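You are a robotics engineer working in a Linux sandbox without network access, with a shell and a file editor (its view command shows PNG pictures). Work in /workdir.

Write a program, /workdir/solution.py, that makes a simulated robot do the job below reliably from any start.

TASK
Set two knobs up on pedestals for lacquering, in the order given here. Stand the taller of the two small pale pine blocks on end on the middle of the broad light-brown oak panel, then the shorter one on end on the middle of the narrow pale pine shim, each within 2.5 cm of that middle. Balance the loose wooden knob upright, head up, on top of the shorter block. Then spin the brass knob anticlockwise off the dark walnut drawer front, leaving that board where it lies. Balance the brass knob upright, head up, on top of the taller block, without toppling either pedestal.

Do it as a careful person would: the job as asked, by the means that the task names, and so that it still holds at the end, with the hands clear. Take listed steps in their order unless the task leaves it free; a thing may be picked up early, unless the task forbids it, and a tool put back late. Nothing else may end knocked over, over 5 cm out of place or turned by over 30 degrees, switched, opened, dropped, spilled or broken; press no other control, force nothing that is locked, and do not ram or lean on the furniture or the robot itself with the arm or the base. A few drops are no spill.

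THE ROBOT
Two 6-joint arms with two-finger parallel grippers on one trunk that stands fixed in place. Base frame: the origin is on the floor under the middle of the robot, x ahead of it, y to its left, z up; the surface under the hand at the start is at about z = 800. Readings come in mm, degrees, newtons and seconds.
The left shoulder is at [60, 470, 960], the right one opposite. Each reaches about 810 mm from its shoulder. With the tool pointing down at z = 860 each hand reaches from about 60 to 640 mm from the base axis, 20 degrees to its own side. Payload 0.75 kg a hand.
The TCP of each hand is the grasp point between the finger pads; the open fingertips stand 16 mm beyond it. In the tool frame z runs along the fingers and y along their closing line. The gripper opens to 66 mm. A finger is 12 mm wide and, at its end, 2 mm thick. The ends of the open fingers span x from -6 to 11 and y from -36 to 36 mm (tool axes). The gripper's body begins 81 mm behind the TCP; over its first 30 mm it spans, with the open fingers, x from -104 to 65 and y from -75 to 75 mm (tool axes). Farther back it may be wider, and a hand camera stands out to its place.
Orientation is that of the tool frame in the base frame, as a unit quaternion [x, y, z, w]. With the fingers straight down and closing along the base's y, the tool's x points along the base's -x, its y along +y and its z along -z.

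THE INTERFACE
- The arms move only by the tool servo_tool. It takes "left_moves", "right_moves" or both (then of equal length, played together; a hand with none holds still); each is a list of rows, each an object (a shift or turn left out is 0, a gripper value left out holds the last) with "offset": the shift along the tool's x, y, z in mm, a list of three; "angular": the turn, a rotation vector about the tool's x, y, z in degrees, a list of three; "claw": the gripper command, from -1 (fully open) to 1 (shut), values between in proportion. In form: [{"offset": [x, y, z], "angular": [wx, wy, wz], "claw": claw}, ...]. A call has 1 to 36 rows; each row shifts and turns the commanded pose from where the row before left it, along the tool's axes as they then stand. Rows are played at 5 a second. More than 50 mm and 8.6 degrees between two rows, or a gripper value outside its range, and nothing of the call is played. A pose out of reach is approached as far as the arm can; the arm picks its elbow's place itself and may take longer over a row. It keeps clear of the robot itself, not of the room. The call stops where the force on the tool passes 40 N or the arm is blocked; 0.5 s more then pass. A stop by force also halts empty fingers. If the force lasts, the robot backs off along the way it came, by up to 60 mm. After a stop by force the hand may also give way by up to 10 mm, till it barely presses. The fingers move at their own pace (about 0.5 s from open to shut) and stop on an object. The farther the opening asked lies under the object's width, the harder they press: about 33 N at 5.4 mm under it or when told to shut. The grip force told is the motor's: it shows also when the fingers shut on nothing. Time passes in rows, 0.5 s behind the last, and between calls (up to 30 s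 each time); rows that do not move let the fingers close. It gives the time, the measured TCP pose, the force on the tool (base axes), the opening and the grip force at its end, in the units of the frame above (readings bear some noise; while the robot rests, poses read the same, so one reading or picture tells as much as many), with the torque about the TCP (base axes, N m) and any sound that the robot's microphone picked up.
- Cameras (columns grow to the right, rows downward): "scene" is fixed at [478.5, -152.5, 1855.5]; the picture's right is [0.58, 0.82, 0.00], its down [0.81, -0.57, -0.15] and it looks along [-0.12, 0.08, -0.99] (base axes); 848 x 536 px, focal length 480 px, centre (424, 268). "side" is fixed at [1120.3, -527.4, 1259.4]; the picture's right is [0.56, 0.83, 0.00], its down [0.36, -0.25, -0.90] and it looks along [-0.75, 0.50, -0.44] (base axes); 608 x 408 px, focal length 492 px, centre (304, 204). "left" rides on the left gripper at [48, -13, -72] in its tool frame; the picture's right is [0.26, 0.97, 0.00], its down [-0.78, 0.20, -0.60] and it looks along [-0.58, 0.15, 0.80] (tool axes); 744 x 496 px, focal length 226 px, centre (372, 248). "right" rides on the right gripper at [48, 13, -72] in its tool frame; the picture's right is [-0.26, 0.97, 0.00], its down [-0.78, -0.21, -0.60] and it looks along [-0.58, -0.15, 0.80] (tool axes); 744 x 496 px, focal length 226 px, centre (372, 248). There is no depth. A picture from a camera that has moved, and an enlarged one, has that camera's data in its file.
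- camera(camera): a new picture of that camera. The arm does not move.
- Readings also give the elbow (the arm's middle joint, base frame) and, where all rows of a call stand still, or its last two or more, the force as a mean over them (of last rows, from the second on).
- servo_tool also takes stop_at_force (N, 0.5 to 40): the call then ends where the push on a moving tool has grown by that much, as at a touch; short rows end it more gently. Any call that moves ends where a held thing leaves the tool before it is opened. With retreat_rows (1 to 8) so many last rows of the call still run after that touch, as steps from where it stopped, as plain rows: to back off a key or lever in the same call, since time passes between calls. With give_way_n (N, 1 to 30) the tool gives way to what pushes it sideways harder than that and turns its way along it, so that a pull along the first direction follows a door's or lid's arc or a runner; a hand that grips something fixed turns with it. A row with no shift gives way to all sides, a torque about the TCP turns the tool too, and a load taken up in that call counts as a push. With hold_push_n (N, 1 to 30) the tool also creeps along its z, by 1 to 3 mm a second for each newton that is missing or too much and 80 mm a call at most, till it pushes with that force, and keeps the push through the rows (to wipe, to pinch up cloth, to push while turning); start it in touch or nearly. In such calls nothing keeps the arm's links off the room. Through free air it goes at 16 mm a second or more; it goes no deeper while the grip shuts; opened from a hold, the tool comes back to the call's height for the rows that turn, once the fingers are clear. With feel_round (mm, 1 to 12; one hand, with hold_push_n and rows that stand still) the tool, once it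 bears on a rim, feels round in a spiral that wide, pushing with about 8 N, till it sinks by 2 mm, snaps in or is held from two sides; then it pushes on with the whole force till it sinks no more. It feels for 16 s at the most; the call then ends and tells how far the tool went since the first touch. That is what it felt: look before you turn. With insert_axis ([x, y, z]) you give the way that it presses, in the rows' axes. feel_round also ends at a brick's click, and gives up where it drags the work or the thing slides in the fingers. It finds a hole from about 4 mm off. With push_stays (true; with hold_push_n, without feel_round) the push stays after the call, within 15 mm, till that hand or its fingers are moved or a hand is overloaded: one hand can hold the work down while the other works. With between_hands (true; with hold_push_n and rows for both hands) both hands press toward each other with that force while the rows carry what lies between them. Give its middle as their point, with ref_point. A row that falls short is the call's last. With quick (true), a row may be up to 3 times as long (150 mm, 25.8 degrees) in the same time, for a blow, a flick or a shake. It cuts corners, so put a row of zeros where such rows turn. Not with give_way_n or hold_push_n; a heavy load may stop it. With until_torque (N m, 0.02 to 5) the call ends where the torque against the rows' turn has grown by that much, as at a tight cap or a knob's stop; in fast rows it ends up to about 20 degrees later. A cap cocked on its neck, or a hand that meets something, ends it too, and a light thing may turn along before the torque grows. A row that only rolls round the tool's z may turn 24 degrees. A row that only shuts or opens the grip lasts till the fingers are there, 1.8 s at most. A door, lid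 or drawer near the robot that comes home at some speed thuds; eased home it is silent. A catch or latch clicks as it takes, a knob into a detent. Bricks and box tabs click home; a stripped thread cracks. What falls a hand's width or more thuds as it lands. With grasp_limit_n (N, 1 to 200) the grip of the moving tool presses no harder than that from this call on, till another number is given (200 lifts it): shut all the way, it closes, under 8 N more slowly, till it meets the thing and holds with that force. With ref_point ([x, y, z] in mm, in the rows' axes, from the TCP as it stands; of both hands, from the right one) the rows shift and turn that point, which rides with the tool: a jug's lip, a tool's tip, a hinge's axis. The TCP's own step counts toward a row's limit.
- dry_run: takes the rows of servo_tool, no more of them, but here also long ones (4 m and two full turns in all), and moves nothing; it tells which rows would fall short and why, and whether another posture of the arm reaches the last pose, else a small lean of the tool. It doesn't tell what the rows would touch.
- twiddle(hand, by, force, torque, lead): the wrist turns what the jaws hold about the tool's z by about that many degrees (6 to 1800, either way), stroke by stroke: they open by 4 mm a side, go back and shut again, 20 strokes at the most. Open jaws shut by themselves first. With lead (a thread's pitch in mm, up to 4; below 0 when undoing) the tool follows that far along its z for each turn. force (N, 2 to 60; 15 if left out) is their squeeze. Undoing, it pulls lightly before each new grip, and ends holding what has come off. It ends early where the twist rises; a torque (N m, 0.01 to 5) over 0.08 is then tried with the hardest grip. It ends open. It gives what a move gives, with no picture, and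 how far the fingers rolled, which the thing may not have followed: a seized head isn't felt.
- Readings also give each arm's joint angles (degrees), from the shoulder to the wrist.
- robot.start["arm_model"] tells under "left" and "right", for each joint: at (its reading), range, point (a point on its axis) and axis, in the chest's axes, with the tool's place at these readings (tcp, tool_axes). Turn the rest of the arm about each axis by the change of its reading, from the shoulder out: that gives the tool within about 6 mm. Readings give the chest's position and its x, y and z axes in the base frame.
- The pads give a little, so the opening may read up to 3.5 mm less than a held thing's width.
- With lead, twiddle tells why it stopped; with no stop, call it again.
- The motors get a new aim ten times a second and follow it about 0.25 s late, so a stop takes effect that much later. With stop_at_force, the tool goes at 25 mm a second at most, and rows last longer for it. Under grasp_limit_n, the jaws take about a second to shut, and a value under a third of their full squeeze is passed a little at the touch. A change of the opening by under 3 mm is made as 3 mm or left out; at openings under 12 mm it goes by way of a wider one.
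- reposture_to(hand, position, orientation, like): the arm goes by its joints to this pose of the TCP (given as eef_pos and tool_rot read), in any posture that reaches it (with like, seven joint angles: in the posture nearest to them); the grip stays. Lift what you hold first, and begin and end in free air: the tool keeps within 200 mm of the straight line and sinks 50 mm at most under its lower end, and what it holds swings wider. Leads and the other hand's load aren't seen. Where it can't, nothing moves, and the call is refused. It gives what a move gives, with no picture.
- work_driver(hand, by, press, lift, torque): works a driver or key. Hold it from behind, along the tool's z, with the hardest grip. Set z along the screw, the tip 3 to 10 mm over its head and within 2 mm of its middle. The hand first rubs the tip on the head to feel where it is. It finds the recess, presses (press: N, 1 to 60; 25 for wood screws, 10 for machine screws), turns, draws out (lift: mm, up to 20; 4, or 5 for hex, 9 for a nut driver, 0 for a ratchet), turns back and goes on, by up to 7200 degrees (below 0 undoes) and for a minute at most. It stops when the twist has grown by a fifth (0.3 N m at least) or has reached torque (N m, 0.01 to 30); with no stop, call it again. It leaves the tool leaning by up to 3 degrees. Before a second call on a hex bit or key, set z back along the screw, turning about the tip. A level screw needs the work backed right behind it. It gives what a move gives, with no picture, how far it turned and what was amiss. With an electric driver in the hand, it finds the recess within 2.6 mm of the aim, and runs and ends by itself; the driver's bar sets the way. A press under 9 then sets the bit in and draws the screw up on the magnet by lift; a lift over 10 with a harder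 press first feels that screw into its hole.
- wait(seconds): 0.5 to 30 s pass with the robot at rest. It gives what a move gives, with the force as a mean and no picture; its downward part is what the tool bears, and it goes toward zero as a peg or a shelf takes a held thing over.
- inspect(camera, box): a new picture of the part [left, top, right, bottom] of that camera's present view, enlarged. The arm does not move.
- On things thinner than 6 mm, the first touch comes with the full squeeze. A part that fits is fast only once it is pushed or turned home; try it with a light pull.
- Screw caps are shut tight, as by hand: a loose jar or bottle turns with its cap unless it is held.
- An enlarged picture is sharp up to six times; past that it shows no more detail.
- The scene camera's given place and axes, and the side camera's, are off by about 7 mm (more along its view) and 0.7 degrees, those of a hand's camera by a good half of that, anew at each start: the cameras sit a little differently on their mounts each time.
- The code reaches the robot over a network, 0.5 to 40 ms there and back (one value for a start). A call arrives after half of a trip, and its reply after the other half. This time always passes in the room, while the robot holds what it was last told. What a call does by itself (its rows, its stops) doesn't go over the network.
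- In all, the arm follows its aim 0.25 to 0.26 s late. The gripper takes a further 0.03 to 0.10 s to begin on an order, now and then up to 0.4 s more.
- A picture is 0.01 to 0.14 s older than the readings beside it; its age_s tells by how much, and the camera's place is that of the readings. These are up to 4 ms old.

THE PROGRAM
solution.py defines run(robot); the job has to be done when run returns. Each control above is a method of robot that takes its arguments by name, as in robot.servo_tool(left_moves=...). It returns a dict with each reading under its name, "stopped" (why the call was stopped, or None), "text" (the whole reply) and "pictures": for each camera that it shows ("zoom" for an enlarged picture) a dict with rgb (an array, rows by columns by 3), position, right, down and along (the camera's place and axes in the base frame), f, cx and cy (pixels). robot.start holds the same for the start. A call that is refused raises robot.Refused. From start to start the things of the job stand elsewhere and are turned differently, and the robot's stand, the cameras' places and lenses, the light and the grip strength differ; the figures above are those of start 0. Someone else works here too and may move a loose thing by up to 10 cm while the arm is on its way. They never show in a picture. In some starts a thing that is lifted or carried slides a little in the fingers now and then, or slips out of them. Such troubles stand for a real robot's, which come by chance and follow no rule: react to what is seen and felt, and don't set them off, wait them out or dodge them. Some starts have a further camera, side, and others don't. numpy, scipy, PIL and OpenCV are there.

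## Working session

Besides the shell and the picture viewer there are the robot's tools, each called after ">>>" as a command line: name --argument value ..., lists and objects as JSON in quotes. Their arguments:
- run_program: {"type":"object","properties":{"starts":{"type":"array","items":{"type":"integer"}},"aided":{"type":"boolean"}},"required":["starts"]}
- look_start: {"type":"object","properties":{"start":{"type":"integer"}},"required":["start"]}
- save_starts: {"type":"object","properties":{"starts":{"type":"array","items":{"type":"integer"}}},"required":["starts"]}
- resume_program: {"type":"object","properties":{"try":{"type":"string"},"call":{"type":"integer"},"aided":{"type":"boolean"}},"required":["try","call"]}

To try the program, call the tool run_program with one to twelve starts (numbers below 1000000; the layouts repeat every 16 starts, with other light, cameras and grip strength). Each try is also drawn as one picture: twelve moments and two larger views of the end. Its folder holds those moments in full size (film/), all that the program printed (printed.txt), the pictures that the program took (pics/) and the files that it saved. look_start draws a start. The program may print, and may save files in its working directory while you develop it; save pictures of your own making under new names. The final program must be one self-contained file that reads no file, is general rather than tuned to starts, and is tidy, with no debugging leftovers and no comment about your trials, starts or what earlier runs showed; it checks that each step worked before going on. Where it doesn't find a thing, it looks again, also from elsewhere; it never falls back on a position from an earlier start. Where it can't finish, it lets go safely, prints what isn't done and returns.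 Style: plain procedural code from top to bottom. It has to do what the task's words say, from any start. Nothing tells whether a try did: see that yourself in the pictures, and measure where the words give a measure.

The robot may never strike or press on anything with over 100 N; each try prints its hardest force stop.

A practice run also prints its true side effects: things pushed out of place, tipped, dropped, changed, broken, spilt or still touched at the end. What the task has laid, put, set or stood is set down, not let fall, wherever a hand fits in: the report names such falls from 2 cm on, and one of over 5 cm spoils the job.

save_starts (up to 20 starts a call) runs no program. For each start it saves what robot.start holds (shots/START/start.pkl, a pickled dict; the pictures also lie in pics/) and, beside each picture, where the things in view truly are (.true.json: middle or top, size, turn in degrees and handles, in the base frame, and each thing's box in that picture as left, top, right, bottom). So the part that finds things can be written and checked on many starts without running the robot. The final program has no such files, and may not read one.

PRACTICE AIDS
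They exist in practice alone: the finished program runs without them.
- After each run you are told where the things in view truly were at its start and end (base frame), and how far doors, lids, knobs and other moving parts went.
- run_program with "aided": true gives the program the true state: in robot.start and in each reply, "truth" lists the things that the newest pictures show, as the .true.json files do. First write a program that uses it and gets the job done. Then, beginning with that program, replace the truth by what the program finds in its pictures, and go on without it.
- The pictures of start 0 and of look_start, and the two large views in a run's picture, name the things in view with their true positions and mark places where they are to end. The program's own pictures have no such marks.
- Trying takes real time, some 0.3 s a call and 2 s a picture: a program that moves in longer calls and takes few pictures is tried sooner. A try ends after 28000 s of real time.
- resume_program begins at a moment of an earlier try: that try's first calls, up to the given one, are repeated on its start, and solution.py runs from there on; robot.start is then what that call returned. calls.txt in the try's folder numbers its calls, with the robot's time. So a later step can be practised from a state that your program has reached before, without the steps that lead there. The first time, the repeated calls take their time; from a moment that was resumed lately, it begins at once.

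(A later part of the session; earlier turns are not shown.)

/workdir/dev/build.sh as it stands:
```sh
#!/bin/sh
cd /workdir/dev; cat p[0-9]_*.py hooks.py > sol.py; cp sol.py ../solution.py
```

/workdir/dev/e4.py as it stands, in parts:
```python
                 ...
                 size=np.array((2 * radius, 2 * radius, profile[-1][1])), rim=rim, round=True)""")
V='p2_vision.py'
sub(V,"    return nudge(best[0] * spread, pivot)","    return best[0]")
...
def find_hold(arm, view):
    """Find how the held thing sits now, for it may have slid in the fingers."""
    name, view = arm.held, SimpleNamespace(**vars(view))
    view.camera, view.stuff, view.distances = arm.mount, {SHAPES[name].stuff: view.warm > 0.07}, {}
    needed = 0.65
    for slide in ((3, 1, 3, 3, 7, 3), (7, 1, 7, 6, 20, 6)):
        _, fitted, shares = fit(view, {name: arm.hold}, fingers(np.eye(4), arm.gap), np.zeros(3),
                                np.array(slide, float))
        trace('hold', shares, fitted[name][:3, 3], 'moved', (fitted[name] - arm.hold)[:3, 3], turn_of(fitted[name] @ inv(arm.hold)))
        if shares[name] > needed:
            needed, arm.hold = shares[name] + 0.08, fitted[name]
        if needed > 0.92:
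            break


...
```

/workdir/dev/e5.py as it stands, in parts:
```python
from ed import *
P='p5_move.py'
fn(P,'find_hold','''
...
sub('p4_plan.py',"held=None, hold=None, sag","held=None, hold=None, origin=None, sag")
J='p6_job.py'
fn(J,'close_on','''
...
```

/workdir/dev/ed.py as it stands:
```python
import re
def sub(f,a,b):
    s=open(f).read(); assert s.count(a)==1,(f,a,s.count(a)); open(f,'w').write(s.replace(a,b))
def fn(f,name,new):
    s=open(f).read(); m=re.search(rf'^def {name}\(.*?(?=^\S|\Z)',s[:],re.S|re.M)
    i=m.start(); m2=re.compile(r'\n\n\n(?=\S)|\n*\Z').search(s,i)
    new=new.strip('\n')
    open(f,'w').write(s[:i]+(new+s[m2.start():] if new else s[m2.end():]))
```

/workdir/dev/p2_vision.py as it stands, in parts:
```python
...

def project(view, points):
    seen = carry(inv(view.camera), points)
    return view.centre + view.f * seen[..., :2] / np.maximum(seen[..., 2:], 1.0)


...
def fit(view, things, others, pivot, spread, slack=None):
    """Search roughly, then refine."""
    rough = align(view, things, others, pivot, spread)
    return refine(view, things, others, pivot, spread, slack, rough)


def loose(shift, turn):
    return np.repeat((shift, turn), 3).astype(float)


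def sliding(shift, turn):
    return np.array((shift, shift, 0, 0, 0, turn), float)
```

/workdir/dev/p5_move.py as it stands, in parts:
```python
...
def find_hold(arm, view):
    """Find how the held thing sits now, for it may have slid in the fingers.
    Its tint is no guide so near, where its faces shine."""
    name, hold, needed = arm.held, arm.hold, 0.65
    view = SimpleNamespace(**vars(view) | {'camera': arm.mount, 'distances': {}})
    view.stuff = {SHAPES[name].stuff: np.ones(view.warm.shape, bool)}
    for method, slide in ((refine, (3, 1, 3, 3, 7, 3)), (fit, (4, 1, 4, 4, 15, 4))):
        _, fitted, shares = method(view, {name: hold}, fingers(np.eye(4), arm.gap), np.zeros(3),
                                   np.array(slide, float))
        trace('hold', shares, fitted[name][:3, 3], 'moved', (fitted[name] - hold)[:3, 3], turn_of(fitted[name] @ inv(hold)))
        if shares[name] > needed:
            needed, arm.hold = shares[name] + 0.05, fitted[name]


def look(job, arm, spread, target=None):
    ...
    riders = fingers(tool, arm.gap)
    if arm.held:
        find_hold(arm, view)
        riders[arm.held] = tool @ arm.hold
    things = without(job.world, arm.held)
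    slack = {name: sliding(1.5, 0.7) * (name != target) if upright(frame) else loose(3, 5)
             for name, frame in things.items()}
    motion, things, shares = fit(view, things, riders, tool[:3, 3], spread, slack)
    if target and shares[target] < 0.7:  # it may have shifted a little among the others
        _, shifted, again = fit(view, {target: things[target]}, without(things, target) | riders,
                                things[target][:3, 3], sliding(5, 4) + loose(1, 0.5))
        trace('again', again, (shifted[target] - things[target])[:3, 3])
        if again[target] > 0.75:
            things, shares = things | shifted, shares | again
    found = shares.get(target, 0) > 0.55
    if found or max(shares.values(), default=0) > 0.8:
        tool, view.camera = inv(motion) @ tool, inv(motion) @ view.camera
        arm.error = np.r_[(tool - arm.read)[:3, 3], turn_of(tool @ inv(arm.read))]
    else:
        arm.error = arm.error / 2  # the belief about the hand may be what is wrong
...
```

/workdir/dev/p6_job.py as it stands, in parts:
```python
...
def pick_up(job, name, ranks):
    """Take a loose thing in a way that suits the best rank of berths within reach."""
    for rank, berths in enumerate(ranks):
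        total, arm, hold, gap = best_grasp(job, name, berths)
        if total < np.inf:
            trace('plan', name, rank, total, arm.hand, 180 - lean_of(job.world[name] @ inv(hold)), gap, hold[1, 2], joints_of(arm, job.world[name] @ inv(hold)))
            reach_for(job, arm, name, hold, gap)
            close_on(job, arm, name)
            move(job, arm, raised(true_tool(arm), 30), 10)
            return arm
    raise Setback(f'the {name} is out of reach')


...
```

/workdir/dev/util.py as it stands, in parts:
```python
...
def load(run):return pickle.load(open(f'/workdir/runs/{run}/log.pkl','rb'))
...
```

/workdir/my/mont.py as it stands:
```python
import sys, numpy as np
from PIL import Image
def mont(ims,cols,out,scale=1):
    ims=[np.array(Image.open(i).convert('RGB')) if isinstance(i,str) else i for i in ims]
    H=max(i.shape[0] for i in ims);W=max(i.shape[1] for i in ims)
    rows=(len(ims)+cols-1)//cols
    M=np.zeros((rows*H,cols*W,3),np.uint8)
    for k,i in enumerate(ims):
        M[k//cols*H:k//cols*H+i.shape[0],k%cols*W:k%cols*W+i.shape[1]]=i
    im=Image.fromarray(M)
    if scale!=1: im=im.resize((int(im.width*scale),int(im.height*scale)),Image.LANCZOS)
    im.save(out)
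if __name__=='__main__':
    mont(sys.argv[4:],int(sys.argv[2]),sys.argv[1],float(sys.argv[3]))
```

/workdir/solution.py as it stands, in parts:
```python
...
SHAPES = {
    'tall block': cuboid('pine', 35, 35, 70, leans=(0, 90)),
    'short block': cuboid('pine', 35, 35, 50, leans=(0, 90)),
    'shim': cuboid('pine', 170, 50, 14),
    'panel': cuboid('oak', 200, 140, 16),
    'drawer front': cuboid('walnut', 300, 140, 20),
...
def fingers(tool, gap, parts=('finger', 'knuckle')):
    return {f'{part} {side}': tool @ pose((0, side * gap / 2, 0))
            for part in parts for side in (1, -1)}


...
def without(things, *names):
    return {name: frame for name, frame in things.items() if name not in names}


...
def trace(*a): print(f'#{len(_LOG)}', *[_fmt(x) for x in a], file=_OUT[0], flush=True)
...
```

```bash
cd /workdir/dev; python - <<'E'
from ed import *
sub('p2_vision.py','''def project(view, points):''','''def untinted(view):
    """A view that takes any tint for any material, as is needed where faces shine."""
    stuff = dict.fromkeys(view.stuff, np.ones(view.warm.shape, bool))
    return SimpleNamespace(**vars(view) | {'stuff': stuff, 'distances': {}})


def project(view, points):''')
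sub('p5_move.py','''    """Find how the held thing sits now, for it may have slid in the fingers.
    Its tint is no guide so near, where its faces shine."""
    name, hold, needed = arm.held, arm.hold, 0.65
    view = SimpleNamespace(**vars(view) | {'camera': arm.mount, 'distances': {}})
    view.stuff = {SHAPES[name].stuff: np.ones(view.warm.shape, bool)}
''','''    """Find how the held thing sits now, for it may have slid in the fingers."""
    name, hold, needed = arm.held, arm.hold, 0.65
    view = untinted(view)
    view.camera = arm.mount
''')
sub('p5_move.py','''    if target and shares[target] < 0.7:  # it may have shifted a little among the others
        _, shifted, again = fit(view, {target: things[target]}, without(things, target) | riders,
                                things[target][:3, 3], sliding(5, 4) + loose(1, 0.5))
''','''    if target and shares[target] < 0.7:  # it may shine, or have shifted a little
        _, shifted, again = fit(untinted(view), {target: things[target]},
                                without(things, target) | riders, things[target][:3, 3],
                                sliding(5, 4) + loose(1, 0.5))
''')
E
./build.sh; python -c "import sol"; tail -3 ../solution.py
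```

```text
    finally:
        _pickle.dump((robot.start, _LOG), open('log.pkl', 'wb'))
        print(f'real {_time.time() - t:.0f} cpu {_time.process_time():.0f}')
```

>>> run_program --starts '[36,37,38,39,40,41,42,43,44,45,46,47]'

```text
start 36: the program ran to its end; ended at 222 s after 162 calls; force stops 0; side effects: none; picture: runs/015_start36/film.png
truly, at the start (base frame, mm): pine block middle [441.0, -305.0, 835.0], turned 159.0 degrees; oak panel middle [607.0, -111.0, 808.0], turned 135.0 degrees; pine block middle [335.0, 235.0, 825.0], turned -165.0 degrees; pine shim middle [577.0, 240.0, 807.0], turned -26.0 degrees; large oak knob middle [409.0, 307.0, 820.0], turned 172.0 degrees; walnut drawer front middle [370.0, -20.0, 810.0], turned -90.0 degrees; brass knob middle [370.0, -20.0, 836.0], turned -90.0 degrees
truly, at the end (base frame, mm): pine block middle [608.0, -111.0, 851.0], turned 124.0 degrees; oak panel middle [607.0, -111.0, 808.0], turned 135.0 degrees; pine block middle [577.0, 240.0, 839.0], turned -115.0 degrees; pine shim middle [577.0, 240.0, 807.0], turned -26.0 degrees; large oak knob middle [577.0, 239.0, 884.0], turned -153.0 degrees; walnut drawer front middle [371.0, -20.0, 810.0], turned -90.0 degrees; brass knob middle [608.0, -109.0, 902.0], turned -101.0 degrees; sanding sleeve middle [424.0, -628.0, 820.0], turned 35.0 degrees; sanding sleeve middle [447.0, -500.0, 820.0], turned 10.0 degrees
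Both knobs stand on their pedestals.
real 457 cpu 41

start 37: the program ran to its end; ended at 176 s after 131 calls; force stops 0; side effects: none; picture: runs/015_start37/film.png
truly, at the start (base frame, mm): pine block middle [286.0, -327.0, 835.0], turned -44.0 degrees; oak panel middle [478.0, -363.0, 808.0], turned 103.0 degrees; pine block middle [327.0, 127.0, 825.0], turned 164.0 degrees; pine shim middle [671.0, 127.0, 807.0], turned 13.0 degrees; large oak knob middle [433.0, 197.0, 820.0], turned -63.0 degrees; walnut drawer front middle [370.0, -70.0, 810.0], turned -90.0 degrees; brass knob middle [370.0, -70.0, 836.0], turned -90.0 degrees
truly, at the end (base frame, mm): pine block middle [480.0, -363.0, 851.0], turned -73.0 degrees; oak panel middle [478.0, -363.0, 808.0], turned 103.0 degrees; pine block middle [670.0, 125.0, 839.0], turned -119.0 degrees; pine shim middle [671.0, 127.0, 807.0], turned 13.0 degrees; large oak knob middle [669.0, 124.0, 884.0], turned -94.0 degrees; walnut drawer front middle [369.0, -71.0, 810.0], turned -90.0 degrees; brass knob middle [480.0, -362.0, 902.0], turned -68.0 degrees; sanding sleeve middle [447.0, -550.0, 820.0], turned 10.0 degrees; sanding sleeve middle [424.0, -678.0, 820.0], turned 35.0 degrees
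Both knobs stand on their pedestals.
real 360 cpu 31

start 38: the program ran to its end; ended at 229 s after 161 calls; force stops 0; side effects: none; picture: runs/015_start38/film.png
truly, at the start (base frame, mm): pine block middle [418.0, -284.0, 835.0], turned -84.0 degrees; oak panel middle [614.0, -223.0, 808.0], turned 148.0 degrees; pine block middle [380.0, 154.0, 825.0], turned -1.0 degrees; pine shim middle [607.0, 85.0, 807.0], turned 62.0 degrees; large oak knob middle [414.0, 216.0, 820.0], turned -84.0 degrees; walnut drawer front middle [370.0, -70.0, 810.0], turned -90.0 degrees; brass knob middle [370.0, -70.0, 836.0], turned -90.0 degrees
truly, at the end (base frame, mm): pine block middle [615.0, -222.0, 851.0], turned -156.0 degrees; oak panel middle [614.0, -223.0, 808.0], turned 148.0 degrees; pine block middle [607.0, 84.0, 839.0], turned 55.0 degrees; pine shim middle [607.0, 85.0, 807.0], turned 62.0 degrees; large oak knob middle [606.0, 86.0, 884.0], turned 1.0 degrees; walnut drawer front middle [370.0, -70.0, 810.0], turned -90.0 degrees; brass knob middle [614.0, -220.0, 902.0], turned -23.0 degrees; sanding sleeve middle [447.0, -550.0, 820.0], turned 10.0 degrees; sanding sleeve middle [424.0, -678.0, 820.0], turned 35.0 degrees
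Both knobs stand on their pedestals.
real 476 cpu 40

start 39: the program ran to its end; ended at 222 s after 167 calls; force stops 0; side effects: none; picture: runs/015_start39/film.png
truly, at the start (base frame, mm): pine block middle [392.0, -406.0, 835.0], turned -107.0 degrees; oak panel middle [643.0, -235.0, 808.0], turned -166.0 degrees; pine block middle [387.0, 118.0, 825.0], turned -35.0 degrees; pine shim middle [663.0, 180.0, 807.0], turned 119.0 degrees; large oak knob middle [455.0, 235.0, 820.0], turned 100.0 degrees; walnut drawer front middle [370.0, -70.0, 810.0], turned -90.0 degrees; brass knob middle [370.0, -70.0, 836.0], turned -90.0 degrees; sanding sleeve middle [447.0, -550.0, 820.0], turned 10.0 degrees
truly, at the end (base frame, mm): pine block middle [644.0, -234.0, 851.0], turned -156.0 degrees; oak panel middle [643.0, -235.0, 808.0], turned -166.0 degrees; pine block middle [670.0, 176.0, 839.0], turned 51.0 degrees; pine shim middle [663.0, 180.0, 807.0], turned 119.0 degrees; large oak knob middle [669.0, 176.0, 884.0], turned 34.0 degrees; walnut drawer front middle [371.0, -70.0, 810.0], turned -90.0 degrees; brass knob middle [644.0, -232.0, 902.0], turned -105.0 degrees; sanding sleeve middle [447.0, -550.0, 820.0], turned 10.0 degrees; sanding sleeve middle [424.0, -678.0, 820.0], turned 35.0 degrees
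Both knobs stand on their pedestals.
real 457 cpu 40

start 40: the program ran to its end; ended at 182 s after 137 calls; force stops 0; side effects: none; picture: runs/015_start40/film.png
truly, at the start (base frame, mm): pine block middle [376.0, -280.0, 835.0], turned -112.0 degrees; oak panel middle [555.0, -360.0, 808.0], turned 63.0 degrees; pine block middle [353.0, 177.0, 825.0], turned -37.0 degrees; pine shim middle [590.0, 193.0, 807.0], turned -53.0 degrees; large oak knob middle [418.0, 129.0, 820.0], turned 101.0 degrees; walnut drawer front middle [370.0, -70.0, 810.0], turned -90.0 degrees; brass knob middle [370.0, -70.0, 836.0], turned -90.0 degrees
truly, at the end (base frame, mm): pine block middle [554.0, -360.0, 851.0], turned -122.0 degrees; oak panel middle [555.0, -360.0, 808.0], turned 63.0 degrees; pine block middle [590.0, 190.0, 839.0], turned 62.0 degrees; pine shim middle [590.0, 193.0, 807.0], turned -53.0 degrees; large oak knob middle [589.0, 190.0, 884.0], turned 147.0 degrees; walnut drawer front middle [371.0, -70.0, 810.0], turned -90.0 degrees; brass knob middle [552.0, -360.0, 902.0], turned -11.0 degrees; sanding sleeve middle [447.0, -550.0, 820.0], turned 10.0 degrees; sanding sleeve middle [424.0, -678.0, 820.0], turned 35.0 degrees
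Both knobs stand on their pedestals.
real 398 cpu 34

start 41: the program ran to its end; ended at 221 s after 161 calls; force stops 0; side effects: none; picture: runs/015_start41/film.png
truly, at the start (base frame, mm): pine block middle [412.0, -295.0, 835.0], turned -120.0 degrees; oak panel middle [684.0, -243.0, 808.0], turned 69.0 degrees; pine block middle [275.0, 219.0, 825.0], turned 27.0 degrees; pine shim middle [542.0, 82.0, 807.0], turned -99.0 degrees; large oak knob middle [403.0, 190.0, 820.0], turned -138.0 degrees; walnut drawer front middle [370.0, -70.0, 810.0], turned -90.0 degrees; brass knob middle [370.0, -70.0, 836.0], turned -90.0 degrees; sanding sleeve middle [447.0, -550.0, 820.0], turned 10.0 degrees
truly, at the end (base frame, mm): pine block middle [683.0, -242.0, 851.0], turned -70.0 degrees; oak panel middle [684.0, -243.0, 808.0], turned 69.0 degrees; pine block middle [542.0, 81.0, 839.0], turned -39.0 degrees; pine shim middle [542.0, 82.0, 807.0], turned -99.0 degrees; large oak knob middle [542.0, 80.0, 884.0], turned -101.0 degrees; walnut drawer front middle [369.0, -70.0, 810.0], turned -88.0 degrees; brass knob middle [683.0, -241.0, 902.0], turned -1.0 degrees; sanding sleeve middle [447.0, -550.0, 820.0], turned 10.0 degrees; sanding sleeve middle [424.0, -678.0, 820.0], turned 35.0 degrees
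Both knobs stand on their pedestals.
real 455 cpu 40

start 42: the program ran to its end; ended at 228 s after 167 calls; force stops 0; side effects: none; picture: runs/015_start42/film.png
truly, at the start (base frame, mm): pine block middle [383.0, -270.0, 835.0], turned 157.0 degrees; oak panel middle [642.0, -163.0, 808.0], turned 116.0 degrees; pine block middle [388.0, 311.0, 825.0], turned -116.0 degrees; pine shim middle [642.0, 144.0, 807.0], turned -124.0 degrees; large oak knob middle [459.0, 296.0, 820.0], turned 103.0 degrees; walnut drawer front middle [370.0, 30.0, 810.0], turned -90.0 degrees; brass knob middle [370.0, 30.0, 836.0], turned -90.0 degrees
truly, at the end (base frame, mm): pine block middle [641.0, -159.0, 851.0], turned -151.0 degrees; oak panel middle [642.0, -163.0, 808.0], turned 116.0 degrees; pine block middle [642.0, 143.0, 839.0], turned 151.0 degrees; pine shim middle [642.0, 144.0, 807.0], turned -124.0 degrees; large oak knob middle [642.0, 144.0, 884.0], turned 148.0 degrees; walnut drawer front middle [369.0, 32.0, 810.0], turned -90.0 degrees; brass knob middle [642.0, -159.0, 902.0], turned 43.0 degrees; sanding sleeve middle [424.0, -578.0, 820.0], turned 35.0 degrees; sanding sleeve middle [447.0, -450.0, 820.0], turned 10.0 degrees
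Both knobs stand on their pedestals.
real 458 cpu 40

start 43: the program ran to its end; ended at 245 s after 171 calls; force stops 0; side effects: none; picture: runs/015_start43/film.png
truly, at the start (base frame, mm): pine block middle [385.0, -161.0, 835.0], turned 40.0 degrees; oak panel middle [566.0, -217.0, 808.0], turned -96.0 degrees; pine block middle [397.0, 234.0, 825.0], turned 68.0 degrees; pine shim middle [695.0, 202.0, 807.0], turned -161.0 degrees; large oak knob middle [469.0, 327.0, 820.0], turned -110.0 degrees; walnut drawer front middle [370.0, 30.0, 810.0], turned -90.0 degrees; brass knob middle [370.0, 30.0, 836.0], turned -90.0 degrees; sanding sleeve middle [447.0, -450.0, 820.0], turned 10.0 degrees
truly, at the end (base frame, mm): pine block middle [567.0, -215.0, 851.0], turned 28.0 degrees; oak panel middle [566.0, -217.0, 808.0], turned -96.0 degrees; pine block middle [697.0, 202.0, 839.0], turned -7.0 degrees; pine shim middle [695.0, 202.0, 807.0], turned -161.0 degrees; large oak knob middle [697.0, 201.0, 884.0], turned -27.0 degrees; walnut drawer front middle [368.0, 30.0, 810.0], turned -90.0 degrees; brass knob middle [568.0, -216.0, 902.0], turned -111.0 degrees; sanding sleeve middle [424.0, -578.0, 820.0], turned 35.0 degrees; sanding sleeve middle [447.0, -450.0, 820.0], turned 10.0 degrees
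Setback: the short block is not where it was.
Both knobs stand on their pedestals.
real 492 cpu 42

start 44: the program ran to its end; ended at 231 s after 170 calls; force stops 0; side effects: none; picture: runs/015_start44/film.png
truly, at the start (base frame, mm): pine block middle [279.0, -273.0, 835.0], turned 93.0 degrees; oak panel middle [683.0, -251.0, 808.0], turned -57.0 degrees; pine block middle [387.0, 302.0, 825.0], turned -33.0 degrees; pine shim middle [554.0, 45.0, 807.0], turned -96.0 degrees; large oak knob middle [457.0, 213.0, 820.0], turned -137.0 degrees; walnut drawer front middle [370.0, -20.0, 810.0], turned -90.0 degrees; brass knob middle [370.0, -20.0, 836.0], turned -90.0 degrees
truly, at the end (base frame, mm): pine block middle [684.0, -249.0, 851.0], turned 19.0 degrees; oak panel middle [683.0, -251.0, 808.0], turned -57.0 degrees; pine block middle [553.0, 43.0, 839.0], turned -131.0 degrees; pine shim middle [554.0, 45.0, 807.0], turned -96.0 degrees; large oak knob middle [553.0, 43.0, 884.0], turned 152.0 degrees; walnut drawer front middle [370.0, -20.0, 810.0], turned -90.0 degrees; brass knob middle [684.0, -248.0, 902.0], turned -7.0 degrees; sanding sleeve middle [424.0, -628.0, 820.0], turned 35.0 degrees; sanding sleeve middle [447.0, -500.0, 820.0], turned 10.0 degrees
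Both knobs stand on their pedestals.
real 480 cpu 42

start 45: the program ran to its end; ended at 216 s after 161 calls; force stops 0; side effects: none; picture: runs/015_start45/film.png
truly, at the start (base frame, mm): pine block middle [349.0, -308.0, 835.0], turned 76.0 degrees; oak panel middle [579.0, -286.0, 808.0], turned -150.0 degrees; pine block middle [285.0, 243.0, 825.0], turned -147.0 degrees; pine shim middle [582.0, 179.0, 807.0], turned -125.0 degrees; large oak knob middle [426.0, 184.0, 820.0], turned 130.0 degrees; walnut drawer front middle [370.0, -70.0, 810.0], turned -90.0 degrees; brass knob middle [370.0, -70.0, 836.0], turned -90.0 degrees
truly, at the end (base frame, mm): pine block middle [581.0, -286.0, 851.0], turned 107.0 degrees; oak panel middle [579.0, -286.0, 808.0], turned -150.0 degrees; pine block middle [582.0, 179.0, 839.0], turned 150.0 degrees; pine shim middle [582.0, 179.0, 807.0], turned -125.0 degrees; large oak knob middle [580.0, 179.0, 884.0], turned 176.0 degrees; walnut drawer front middle [373.0, -69.0, 810.0], turned -90.0 degrees; brass knob middle [581.0, -284.0, 902.0], turned -59.0 degrees; sanding sleeve middle [447.0, -550.0, 820.0], turned 10.0 degrees; sanding sleeve middle [424.0, -678.0, 820.0], turned 35.0 degrees
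Both knobs stand on their pedestals.
real 441 cpu 39

start 46: the program ran to its end; ended at 224 s after 167 calls; force stops 0; side effects: none; picture: runs/015_start46/film.png
truly, at the start (base frame, mm): pine block middle [255.0, -157.0, 835.0], turned 17.0 degrees; oak panel middle [617.0, -271.0, 808.0], turned -172.0 degrees; pine block middle [271.0, 215.0, 825.0], turned 91.0 degrees; pine shim middle [563.0, 241.0, 807.0], turned -97.0 degrees; large oak knob middle [414.0, 238.0, 820.0], turned -24.0 degrees; walnut drawer front middle [370.0, -20.0, 810.0], turned -90.0 degrees; brass knob middle [370.0, -20.0, 836.0], turned -90.0 degrees
truly, at the end (base frame, mm): pine block middle [615.0, -270.0, 851.0], turned 20.0 degrees; oak panel middle [617.0, -271.0, 808.0], turned -172.0 degrees; pine block middle [563.0, 240.0, 839.0], turned 155.0 degrees; pine shim middle [563.0, 241.0, 807.0], turned -97.0 degrees; large oak knob middle [564.0, 241.0, 884.0], turned -20.0 degrees; walnut drawer front middle [370.0, -20.0, 810.0], turned -90.0 degrees; brass knob middle [615.0, -269.0, 902.0], turned -50.0 degrees; sanding sleeve middle [424.0, -628.0, 820.0], turned 35.0 degrees; sanding sleeve middle [447.0, -500.0, 820.0], turned 10.0 degrees
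Both knobs stand on their pedestals.
real 459 cpu 39

start 47: the program ran to its end; ended at 233 s after 163 calls; force stops 0; side effects: none; picture: runs/015_start47/film.png
truly, at the start (base frame, mm): pine block middle [267.0, -296.0, 835.0], turned 158.0 degrees; oak panel middle [649.0, -128.0, 808.0], turned 142.0 degrees; pine block middle [481.0, 287.0, 825.0], turned -126.0 degrees; pine shim middle [646.0, 102.0, 807.0], turned -88.0 degrees; large oak knob middle [404.0, 316.0, 820.0], turned -7.0 degrees; walnut drawer front middle [370.0, 30.0, 810.0], turned -90.0 degrees; brass knob middle [370.0, 30.0, 836.0], turned -90.0 degrees; sanding sleeve middle [447.0, -450.0, 820.0], turned 10.0 degrees
truly, at the end (base frame, mm): pine block middle [651.0, -128.0, 851.0], turned -165.0 degrees; oak panel middle [649.0, -128.0, 808.0], turned 142.0 degrees; pine block middle [645.0, 99.0, 839.0], turned -62.0 degrees; pine shim middle [646.0, 102.0, 807.0], turned -88.0 degrees; large oak knob middle [644.0, 100.0, 884.0], turned -84.0 degrees; walnut drawer front middle [371.0, 29.0, 810.0], turned -90.0 degrees; brass knob middle [651.0, -128.0, 902.0], turned -159.0 degrees; sanding sleeve middle [424.0, -578.0, 820.0], turned 35.0 degrees; sanding sleeve middle [447.0, -450.0, 820.0], turned 10.0 degrees
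Both knobs stand on their pedestals.
real 462 cpu 38
```

```bash
cd /workdir/runs; grep -vE " joints | hold " 015_start39/trace.txt | sed -n '/plan short/,/plan wooden/p' | cut -c1-260
```

```text
#38 plan short block 0 2.32 left 40 66 -0 [-28.3 46.4 79.2 -43.7 67.5 119.1]
#39 move l 27 [407.0 159.9 896.3] miss [-2.4 -3.8 -1.4] 0.61 F [-14.0 7.8 1.2] g 66
#40 look short block [6.2 26.7 -0.7] [0.7 1.0 -1.7] {drawe:0.84 panel:0.89 tall :0.96 short:1 brass:0.84}
#41 move l 6 [395.9 144.2 875.3] miss [-1.0 -0.7 0.3] 0.19 F [0.4 0.9 4.6] g 66
#42 look short block [6.1 26.6 -0.6] [0.6 0.9 -1.9] {drawe:0.91 panel:0.89 tall :0.97 short:1 brass:0.88}
#43 move l 3 [395.9 144.2 857.3] miss [-0.4 -0.5 -0.2] 0.38 F [-1.9 0.2 5.5] g 66
#44 look short block [6.0 26.0 0.3] [0.5 0.9 -1.9] {drawe:0.74 panel:0.97 tall :0.9 short:1 brass:0.95}
#44 AT grasp [-9.2 0.6 -10.7]
#45 move l 3 [395.9 144.2 843.3] miss [0.0 -0.6 0.7] 0.18 F [1.0 -0.8 6.3] g 66
#46 look short block [5.8 26.2 -0.1] [0.6 0.9 -1.9] {drawe:0.71 panel:0.97 tall :0.11 short:0.97 brass:0.87}
#46 AT grasp [0.1 0.7 0.2]
#47 closed 34
#48 move l 5 [395.5 143.9 872.6] miss [-0.4 1.3 -4.3] 0.51 F [0.2 -0.6 -9.0] g 34
#48 place shim [671.6 207.6 857.1] 40.1 [-19.7 59.0 52.0 -22.6 32.4 33.8]
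#49 move l 2 [395.1 145.2 888.3] miss [-0.7 0.7 -1.3] 0.14 F [0.2 -1.6 -10.0] g 34
#50 move l 18 [656.4 219.6 910.0] miss [0.5 0.1 0.6] 0.23 F [-14.4 6.4 1.7] g 34
#51 look shim [3.3 27.7 0.5] [2.0 1.6 -0.7] {panel:1 shim:0.98 tall :1}
#52 move l 6 [671.0 207.2 880.3] miss [-1.5 -1.4 0.1] 0.5 F [-18.9 7.3 3.1] g 34
#53 look shim [3.9 27.1 -0.9] [1.7 1.4 -0.8] {panel:1 shim:0.98 tall :1}
#53 AT foot 24 [-1.6 -2.0] 21.72 0.61
#54 move l 2 [671.1 207.1 866.3] miss [-0.3 -0.1 -0.9] 0.46 F [-6.0 3.2 4.2] g 34
#55 look shim [3.9 26.6 -0.3] [1.4 1.2 -1.1] {panel:1 shim:0.98}
#55 AT foot 10 [-0.3 -0.2] 8.88 0.38
#56 move l 2 [671.1 207.1 855.3] miss [2.4 -0.7 5.8] 0.94 F [-8.5 5.4 6.0] g 34
#57 look shim [3.9 26.8 -1.8] [1.6 1.2 -1.1] {panel:1 shim:0.98}
#57 AT foot -1 [2.3 -0.0] 2.46 0.6
#58 move l 1 [671.0 207.2 853.7] miss [2.5 -0.9 5.6] 0.81 F [12.2 -4.4 8.4] g 34
#59 look shim [3.7 26.7 -2.1] [1.5 1.2 -1.2] {panel:1 shim:0.98}
#59 AT foot -2.5 [2.2 -0.6] 2.31 0.36
#62 move l 9 [657.5 218.9 911.6] miss [-2.2 0.9 -11.2] 1.24 F [22.2 -9.0 -5.3] g 66
#63 move l 4 [655.4 219.8 950.0] miss [-0.6 1.2 -5.6] 0.79 F [2.4 -1.0 -8.2] g 66
#64 move l 17 [300.0 560.0 1030.0] miss [-3.4 2.7 3.0] 1.53 F [11.7 1.8 1.8] g 66
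#65 board drawer front 1
#65 board panel 0.99
#65 board shim 0.9
#69 pieces set() ((brass 0.04 (395 -44 850) 127) (brass 0.65 (378 -46 820) 0) (short 0.06 (660 181 832) 91) (short 0.15 (653 -209 816) 0) (short 0.65 (678 202 814) 0) (tall  0.14 (676 195 814) 0) (tall  0.65 (652 -210 816) 0) (woode 0.65 (463 261 800) 0))
#69 WORLD {drawe:[378.8 -44.8 800.0 0.0] panel:[651.3 -210.0 800.0 0.0] shim:[671.8 206.8 800.0 0.0] tall :[652.2 -209.8 816.0 0.0] short:[678.1 201.7 814.0 0.0] woode:[463.3 261.0 800.0 0.0] brass:[378.5 -45.5 820.0 0.0]}
#69 plan wooden knob 0 3.06 left 45 66 0 [-44.9 39.1 99.2 64.7 48.6 -121.7]
```

View /workdir/runs/015_start39/film.png

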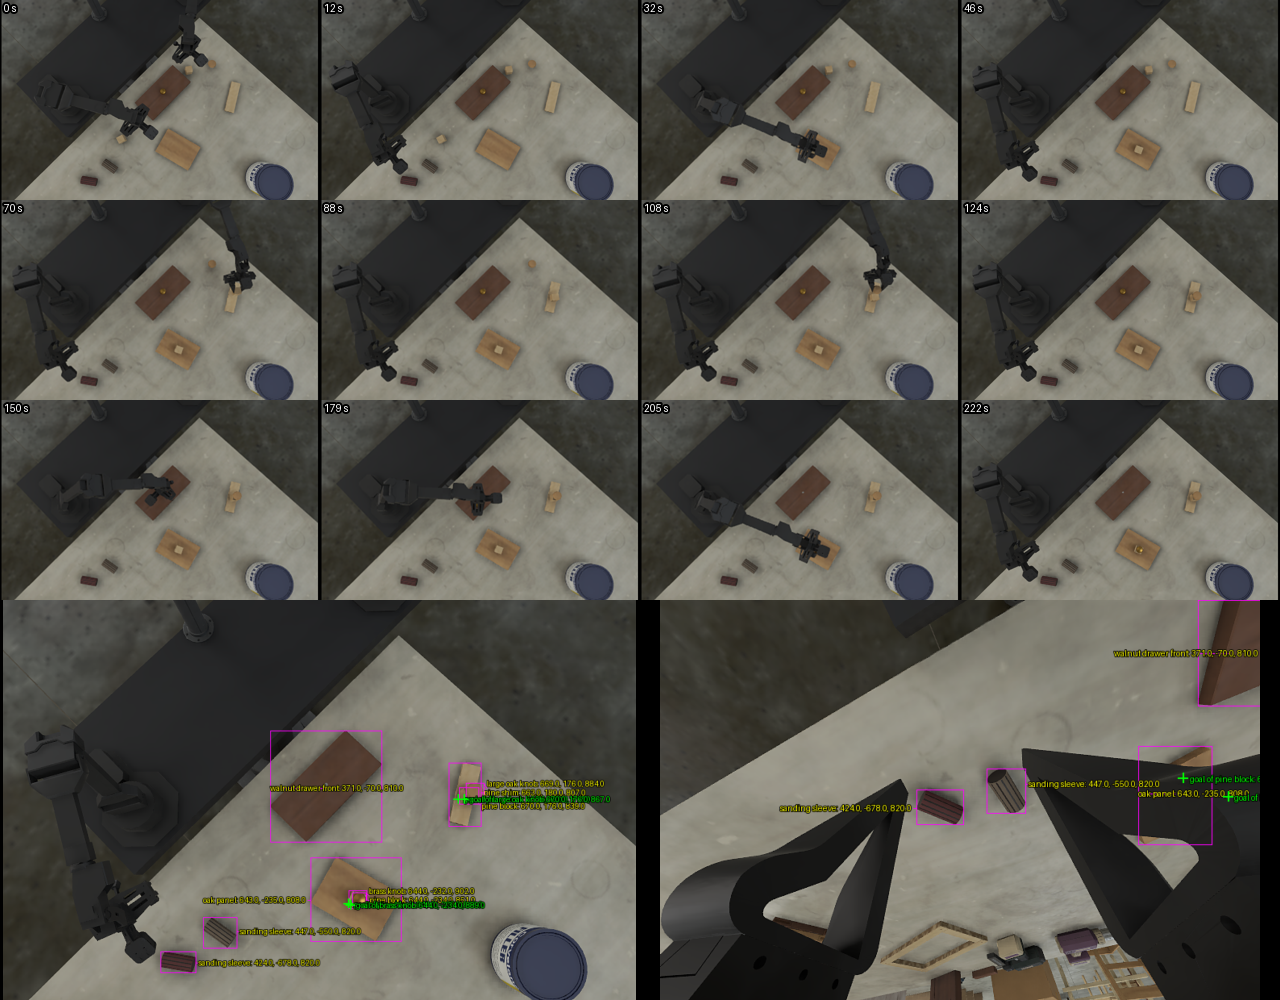

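```bash
cd /workdir/dev; cat > t30.py <<'E'
from util import *
np.set_printoptions(precision=1,suppress=True,linewidth=200)
st,log=load(sys.argv[1]);h=sys.argv[2]
for i,(n,k,r) in enumerate(log,1):
    if int(sys.argv[3])<=i<=int(sys.argv[4]):
        if n=='servo_tool':print(i,r['time_s'],r[h+'_eef_pos'],r[h+'_force'],r[h+'_finger_gap'],r[h+'_joint angles'],[(np.array(x.get('offset',0)),np.array(x.get('angular',0)),x.get('claw')) for x in k[h+'_moves']][:2])
        else:print(i,n,list(r['pictures'].values())[0]['position'])
E
python t30.py 015_start39 left 52 63; grep -vE " joints | hold " ../runs/012_start23/trace.txt | sed -n '/place shim/,/plan wooden/p' | cut -c1-200 | grep -E "AT|move"
```

```text
52 72.4 [666.2, 178.1, 879.9] [-18.9, 7.3, 3.1] 34.0 [22.4, 46.4, 0.0, 62.5, 21.5, 31.5, -29.1] [(array([ 0.4, -1.6,  2.4]), array([ 0.4, -0.3,  0.1]), None), (array([ 0.5, -1.4,  7. ]), array([ 0.3, -0.3,  0.1]), None)]
53 camera [591.8 219.4 899.4]
54 73.9 [666.9, 179.9, 866.3] [-6.0, 3.2, 4.2] 34.0 [22.5, 47.5, 0.0, 63.1, 21.3, 30.0, -30.0] [(array([7.8, 2. , 4.9]), array([-0.4,  0.6,  0.5]), None), (array([6.7, 1.2, 5.1]), array([-0.2,  0.4,  0.1]), None)]
55 camera [592.6 221.2 886. ]
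56 75.5 [669.6, 179.8, 861.4] [-8.5, 5.4, 6.0] 34.0 [22.5, 48.1, 0.0, 63.1, 21.4, 28.6, -29.4] [(array([ 1.5, -0.2,  3.5]), array([-0.2, -0.2, -0.6]), None), (array([ 1.9, -0.5,  3.6]), array([-0.1, -0. , -0.2]), None)]
57 camera [594.3 220.3 880.4]
58 76.8 [669.6, 179.5, 861.2] [12.2, -4.4, 8.4] 34.0 [22.4, 48.1, 0.0, 63.1, 22.7, 28.6, -30.9] [(array([ 8. , -0.3,  2.3]), array([ 0.6,  0.9, -0. ]), None), (array(0), array(0), None)]
59 camera [594.7 220.6 880. ]
60 78.5 [669.8, 179.7, 861.5] [9.8, -3.0, 0.3] 42.0 [22.3, 48.1, 0.0, 63.1, 22.5, 28.6, -30.7] [(array(0), array(0), -0.2727272727272727), (array(0), array(0), None)]
61 80.0 [669.3, 179.9, 861.1] [-6.8, 2.6, -0.5] 66.0 [22.3, 48.1, 0.0, 63.1, 22.3, 28.8, -30.6] [(array(0), array(0), -1.0), (array(0), array(0), None)]
62 82.5 [651.7, 193.1, 902.5] [22.2, -9.0, -5.3] 66.0 [21.8, 40.7, 0.0, 68.2, 20.6, 32.3, -28.7] [(array([-13.1,   1.7, -12.1]), array([-0.3, -1.3,  0.2]), None), (array([-10.3,   2.1, -12.3]), array([-0.4, -0.9,  0.1]), None)]
63 84.0 [651.1, 194.3, 946.5] [2.4, -1.0, -8.2] 66.0 [21.7, 38.1, 0.0, 63.9, 17.2, 39.5, -24.5] [(array([-5.8,  0.6, -4.3]), array([ 0. , -0.1, -0. ]), None), (array([-11.6,   0.1, -13.1]), array([-0., -0., -0.]), None)]
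```

```bash
cd /workdir/dev; python - <<'E'
from ed import *
sub('p6_job.py',"    for rank, berths in enumerate(ranks):\n","    for berths in ranks:\n")
sub('p6_job.py',"trace('plan', name, rank, total","trace('plan', name, len(berths), total")
E
cat > final.sh <<'E'
#!/bin/sh
cd /workdir/dev; cat p[0-9]_*.py | grep -vE '^\s*trace\(' > ../solution.py
E
chmod +x final.sh; ./build.sh; ./final.sh; cd ..; wc solution.py; awk 'length>100{print FILENAME": "FNR}' solution.py; grep -nE "trace|truth|pickle|open\(|\s+$" solution.py; python - <<'E'
import ast,builtins,collections
src=open('/workdir/solution.py').read();t=ast.parse(src)
top=set()
for n in t.body:
    if isinstance(n,(ast.FunctionDef,ast.ClassDef)):top.add(n.name)
    elif isinstance(n,ast.Assign):top|={x.id for x in n.targets}
    elif isinstance(n,(ast.Import,ast.ImportFrom)):top|={a.asname or a.name for a in n.names}
used=collections.Counter(n.id for n in ast.walk(t) if isinstance(n,ast.Name) and isinstance(n.ctx,ast.Load))
print('unused top',[x for x in top if not used[x]])
for f in t.body:
    if isinstance(f,ast.FunctionDef):
        st={n.id for n in ast.walk(f) if isinstance(n,ast.Name) and isinstance(n.ctx,ast.Store)}|{a.arg for a in ast.walk(f) if isinstance(a,ast.arg)}
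        ld={n.id for n in ast.walk(f) if isinstance(n,ast.Name) and isinstance(n.ctx,ast.Load)}
        if st-ld-{'_'}:print(f.name,'unused',st-ld-{'_'})
        if ld-st-top-set(dir(builtins)):print(f.name,'undef',ld-st-top-set(dir(builtins)))
        if st&top:print(f.name,'shadows',st&top)
attrs=collections.Counter(n.attr for n in ast.walk(t) if isinstance(n,ast.Attribute) and isinstance(n.ctx,ast.Load))
for n in ast.walk(t):
    if isinstance(n,ast.Call) and getattr(n.func,'id','') in('SimpleNamespace','solid'):
        print([k.arg for k in n.keywords if k.arg and not attrs[k.arg]],end=' ')
import re
print([m.start() for m in re.finditer(r'\n\n\n\n',src)], repr(src[-60:]))
print(re.findall(r'[^\n]\n\n?(?:def |# ---)[^\n]*',src))
E
```

```text
 1298  7517 58465 solution.py
unused top ['run']
strain shadows {'roll'}
attitudes shadows {'roll'}
attempt undef {'setback'}
[] [] [] [] [] [] [] [] [] [] "done:\n        print(f'Not done: the {name} on the {base}.')\n"
["y\n\ndef pose(at=(0, 0, 0), axes='z', angles=0):", 's\n\ndef view_of(picture, grey=None):', 's\n\ndef surfaces(world, name):', 'g\n\ndef arm_of(start, hand):', 'e\ndef hand_points(gap):', 'g\n\ndef take_readings(arm, reply):', 'd\n\ndef hand_view(job, arm):', 'g\n\ndef home_in(job, arm, name, hold):', 'b\n\ndef advance(job, name, base):']
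```

```bash
cd /workdir/dev; sed -i 's/\broll(job/turn_wrist(job/' p5_move.py p6_job.py; grep -n "turn_wrist" p[0-9]_*.py; ./build.sh; ./final.sh; cd ..; python -c "import solution"; md5sum solution.py; ls runs/015_start39
```

```text
p5_move.py:106:def turn_wrist(job, arm, angle, pace):
p6_job.py:66:            turn_wrist(job, arm, -STROKE, 15)
p6_job.py:79:        turn_wrist(job, arm, STROKE, 23)
72740576e941753d4f1a685e9e0cccb8  solution.py
calls.txt
film
film.png
log.pkl
pics
printed.txt
solution.py
trace.txt
```

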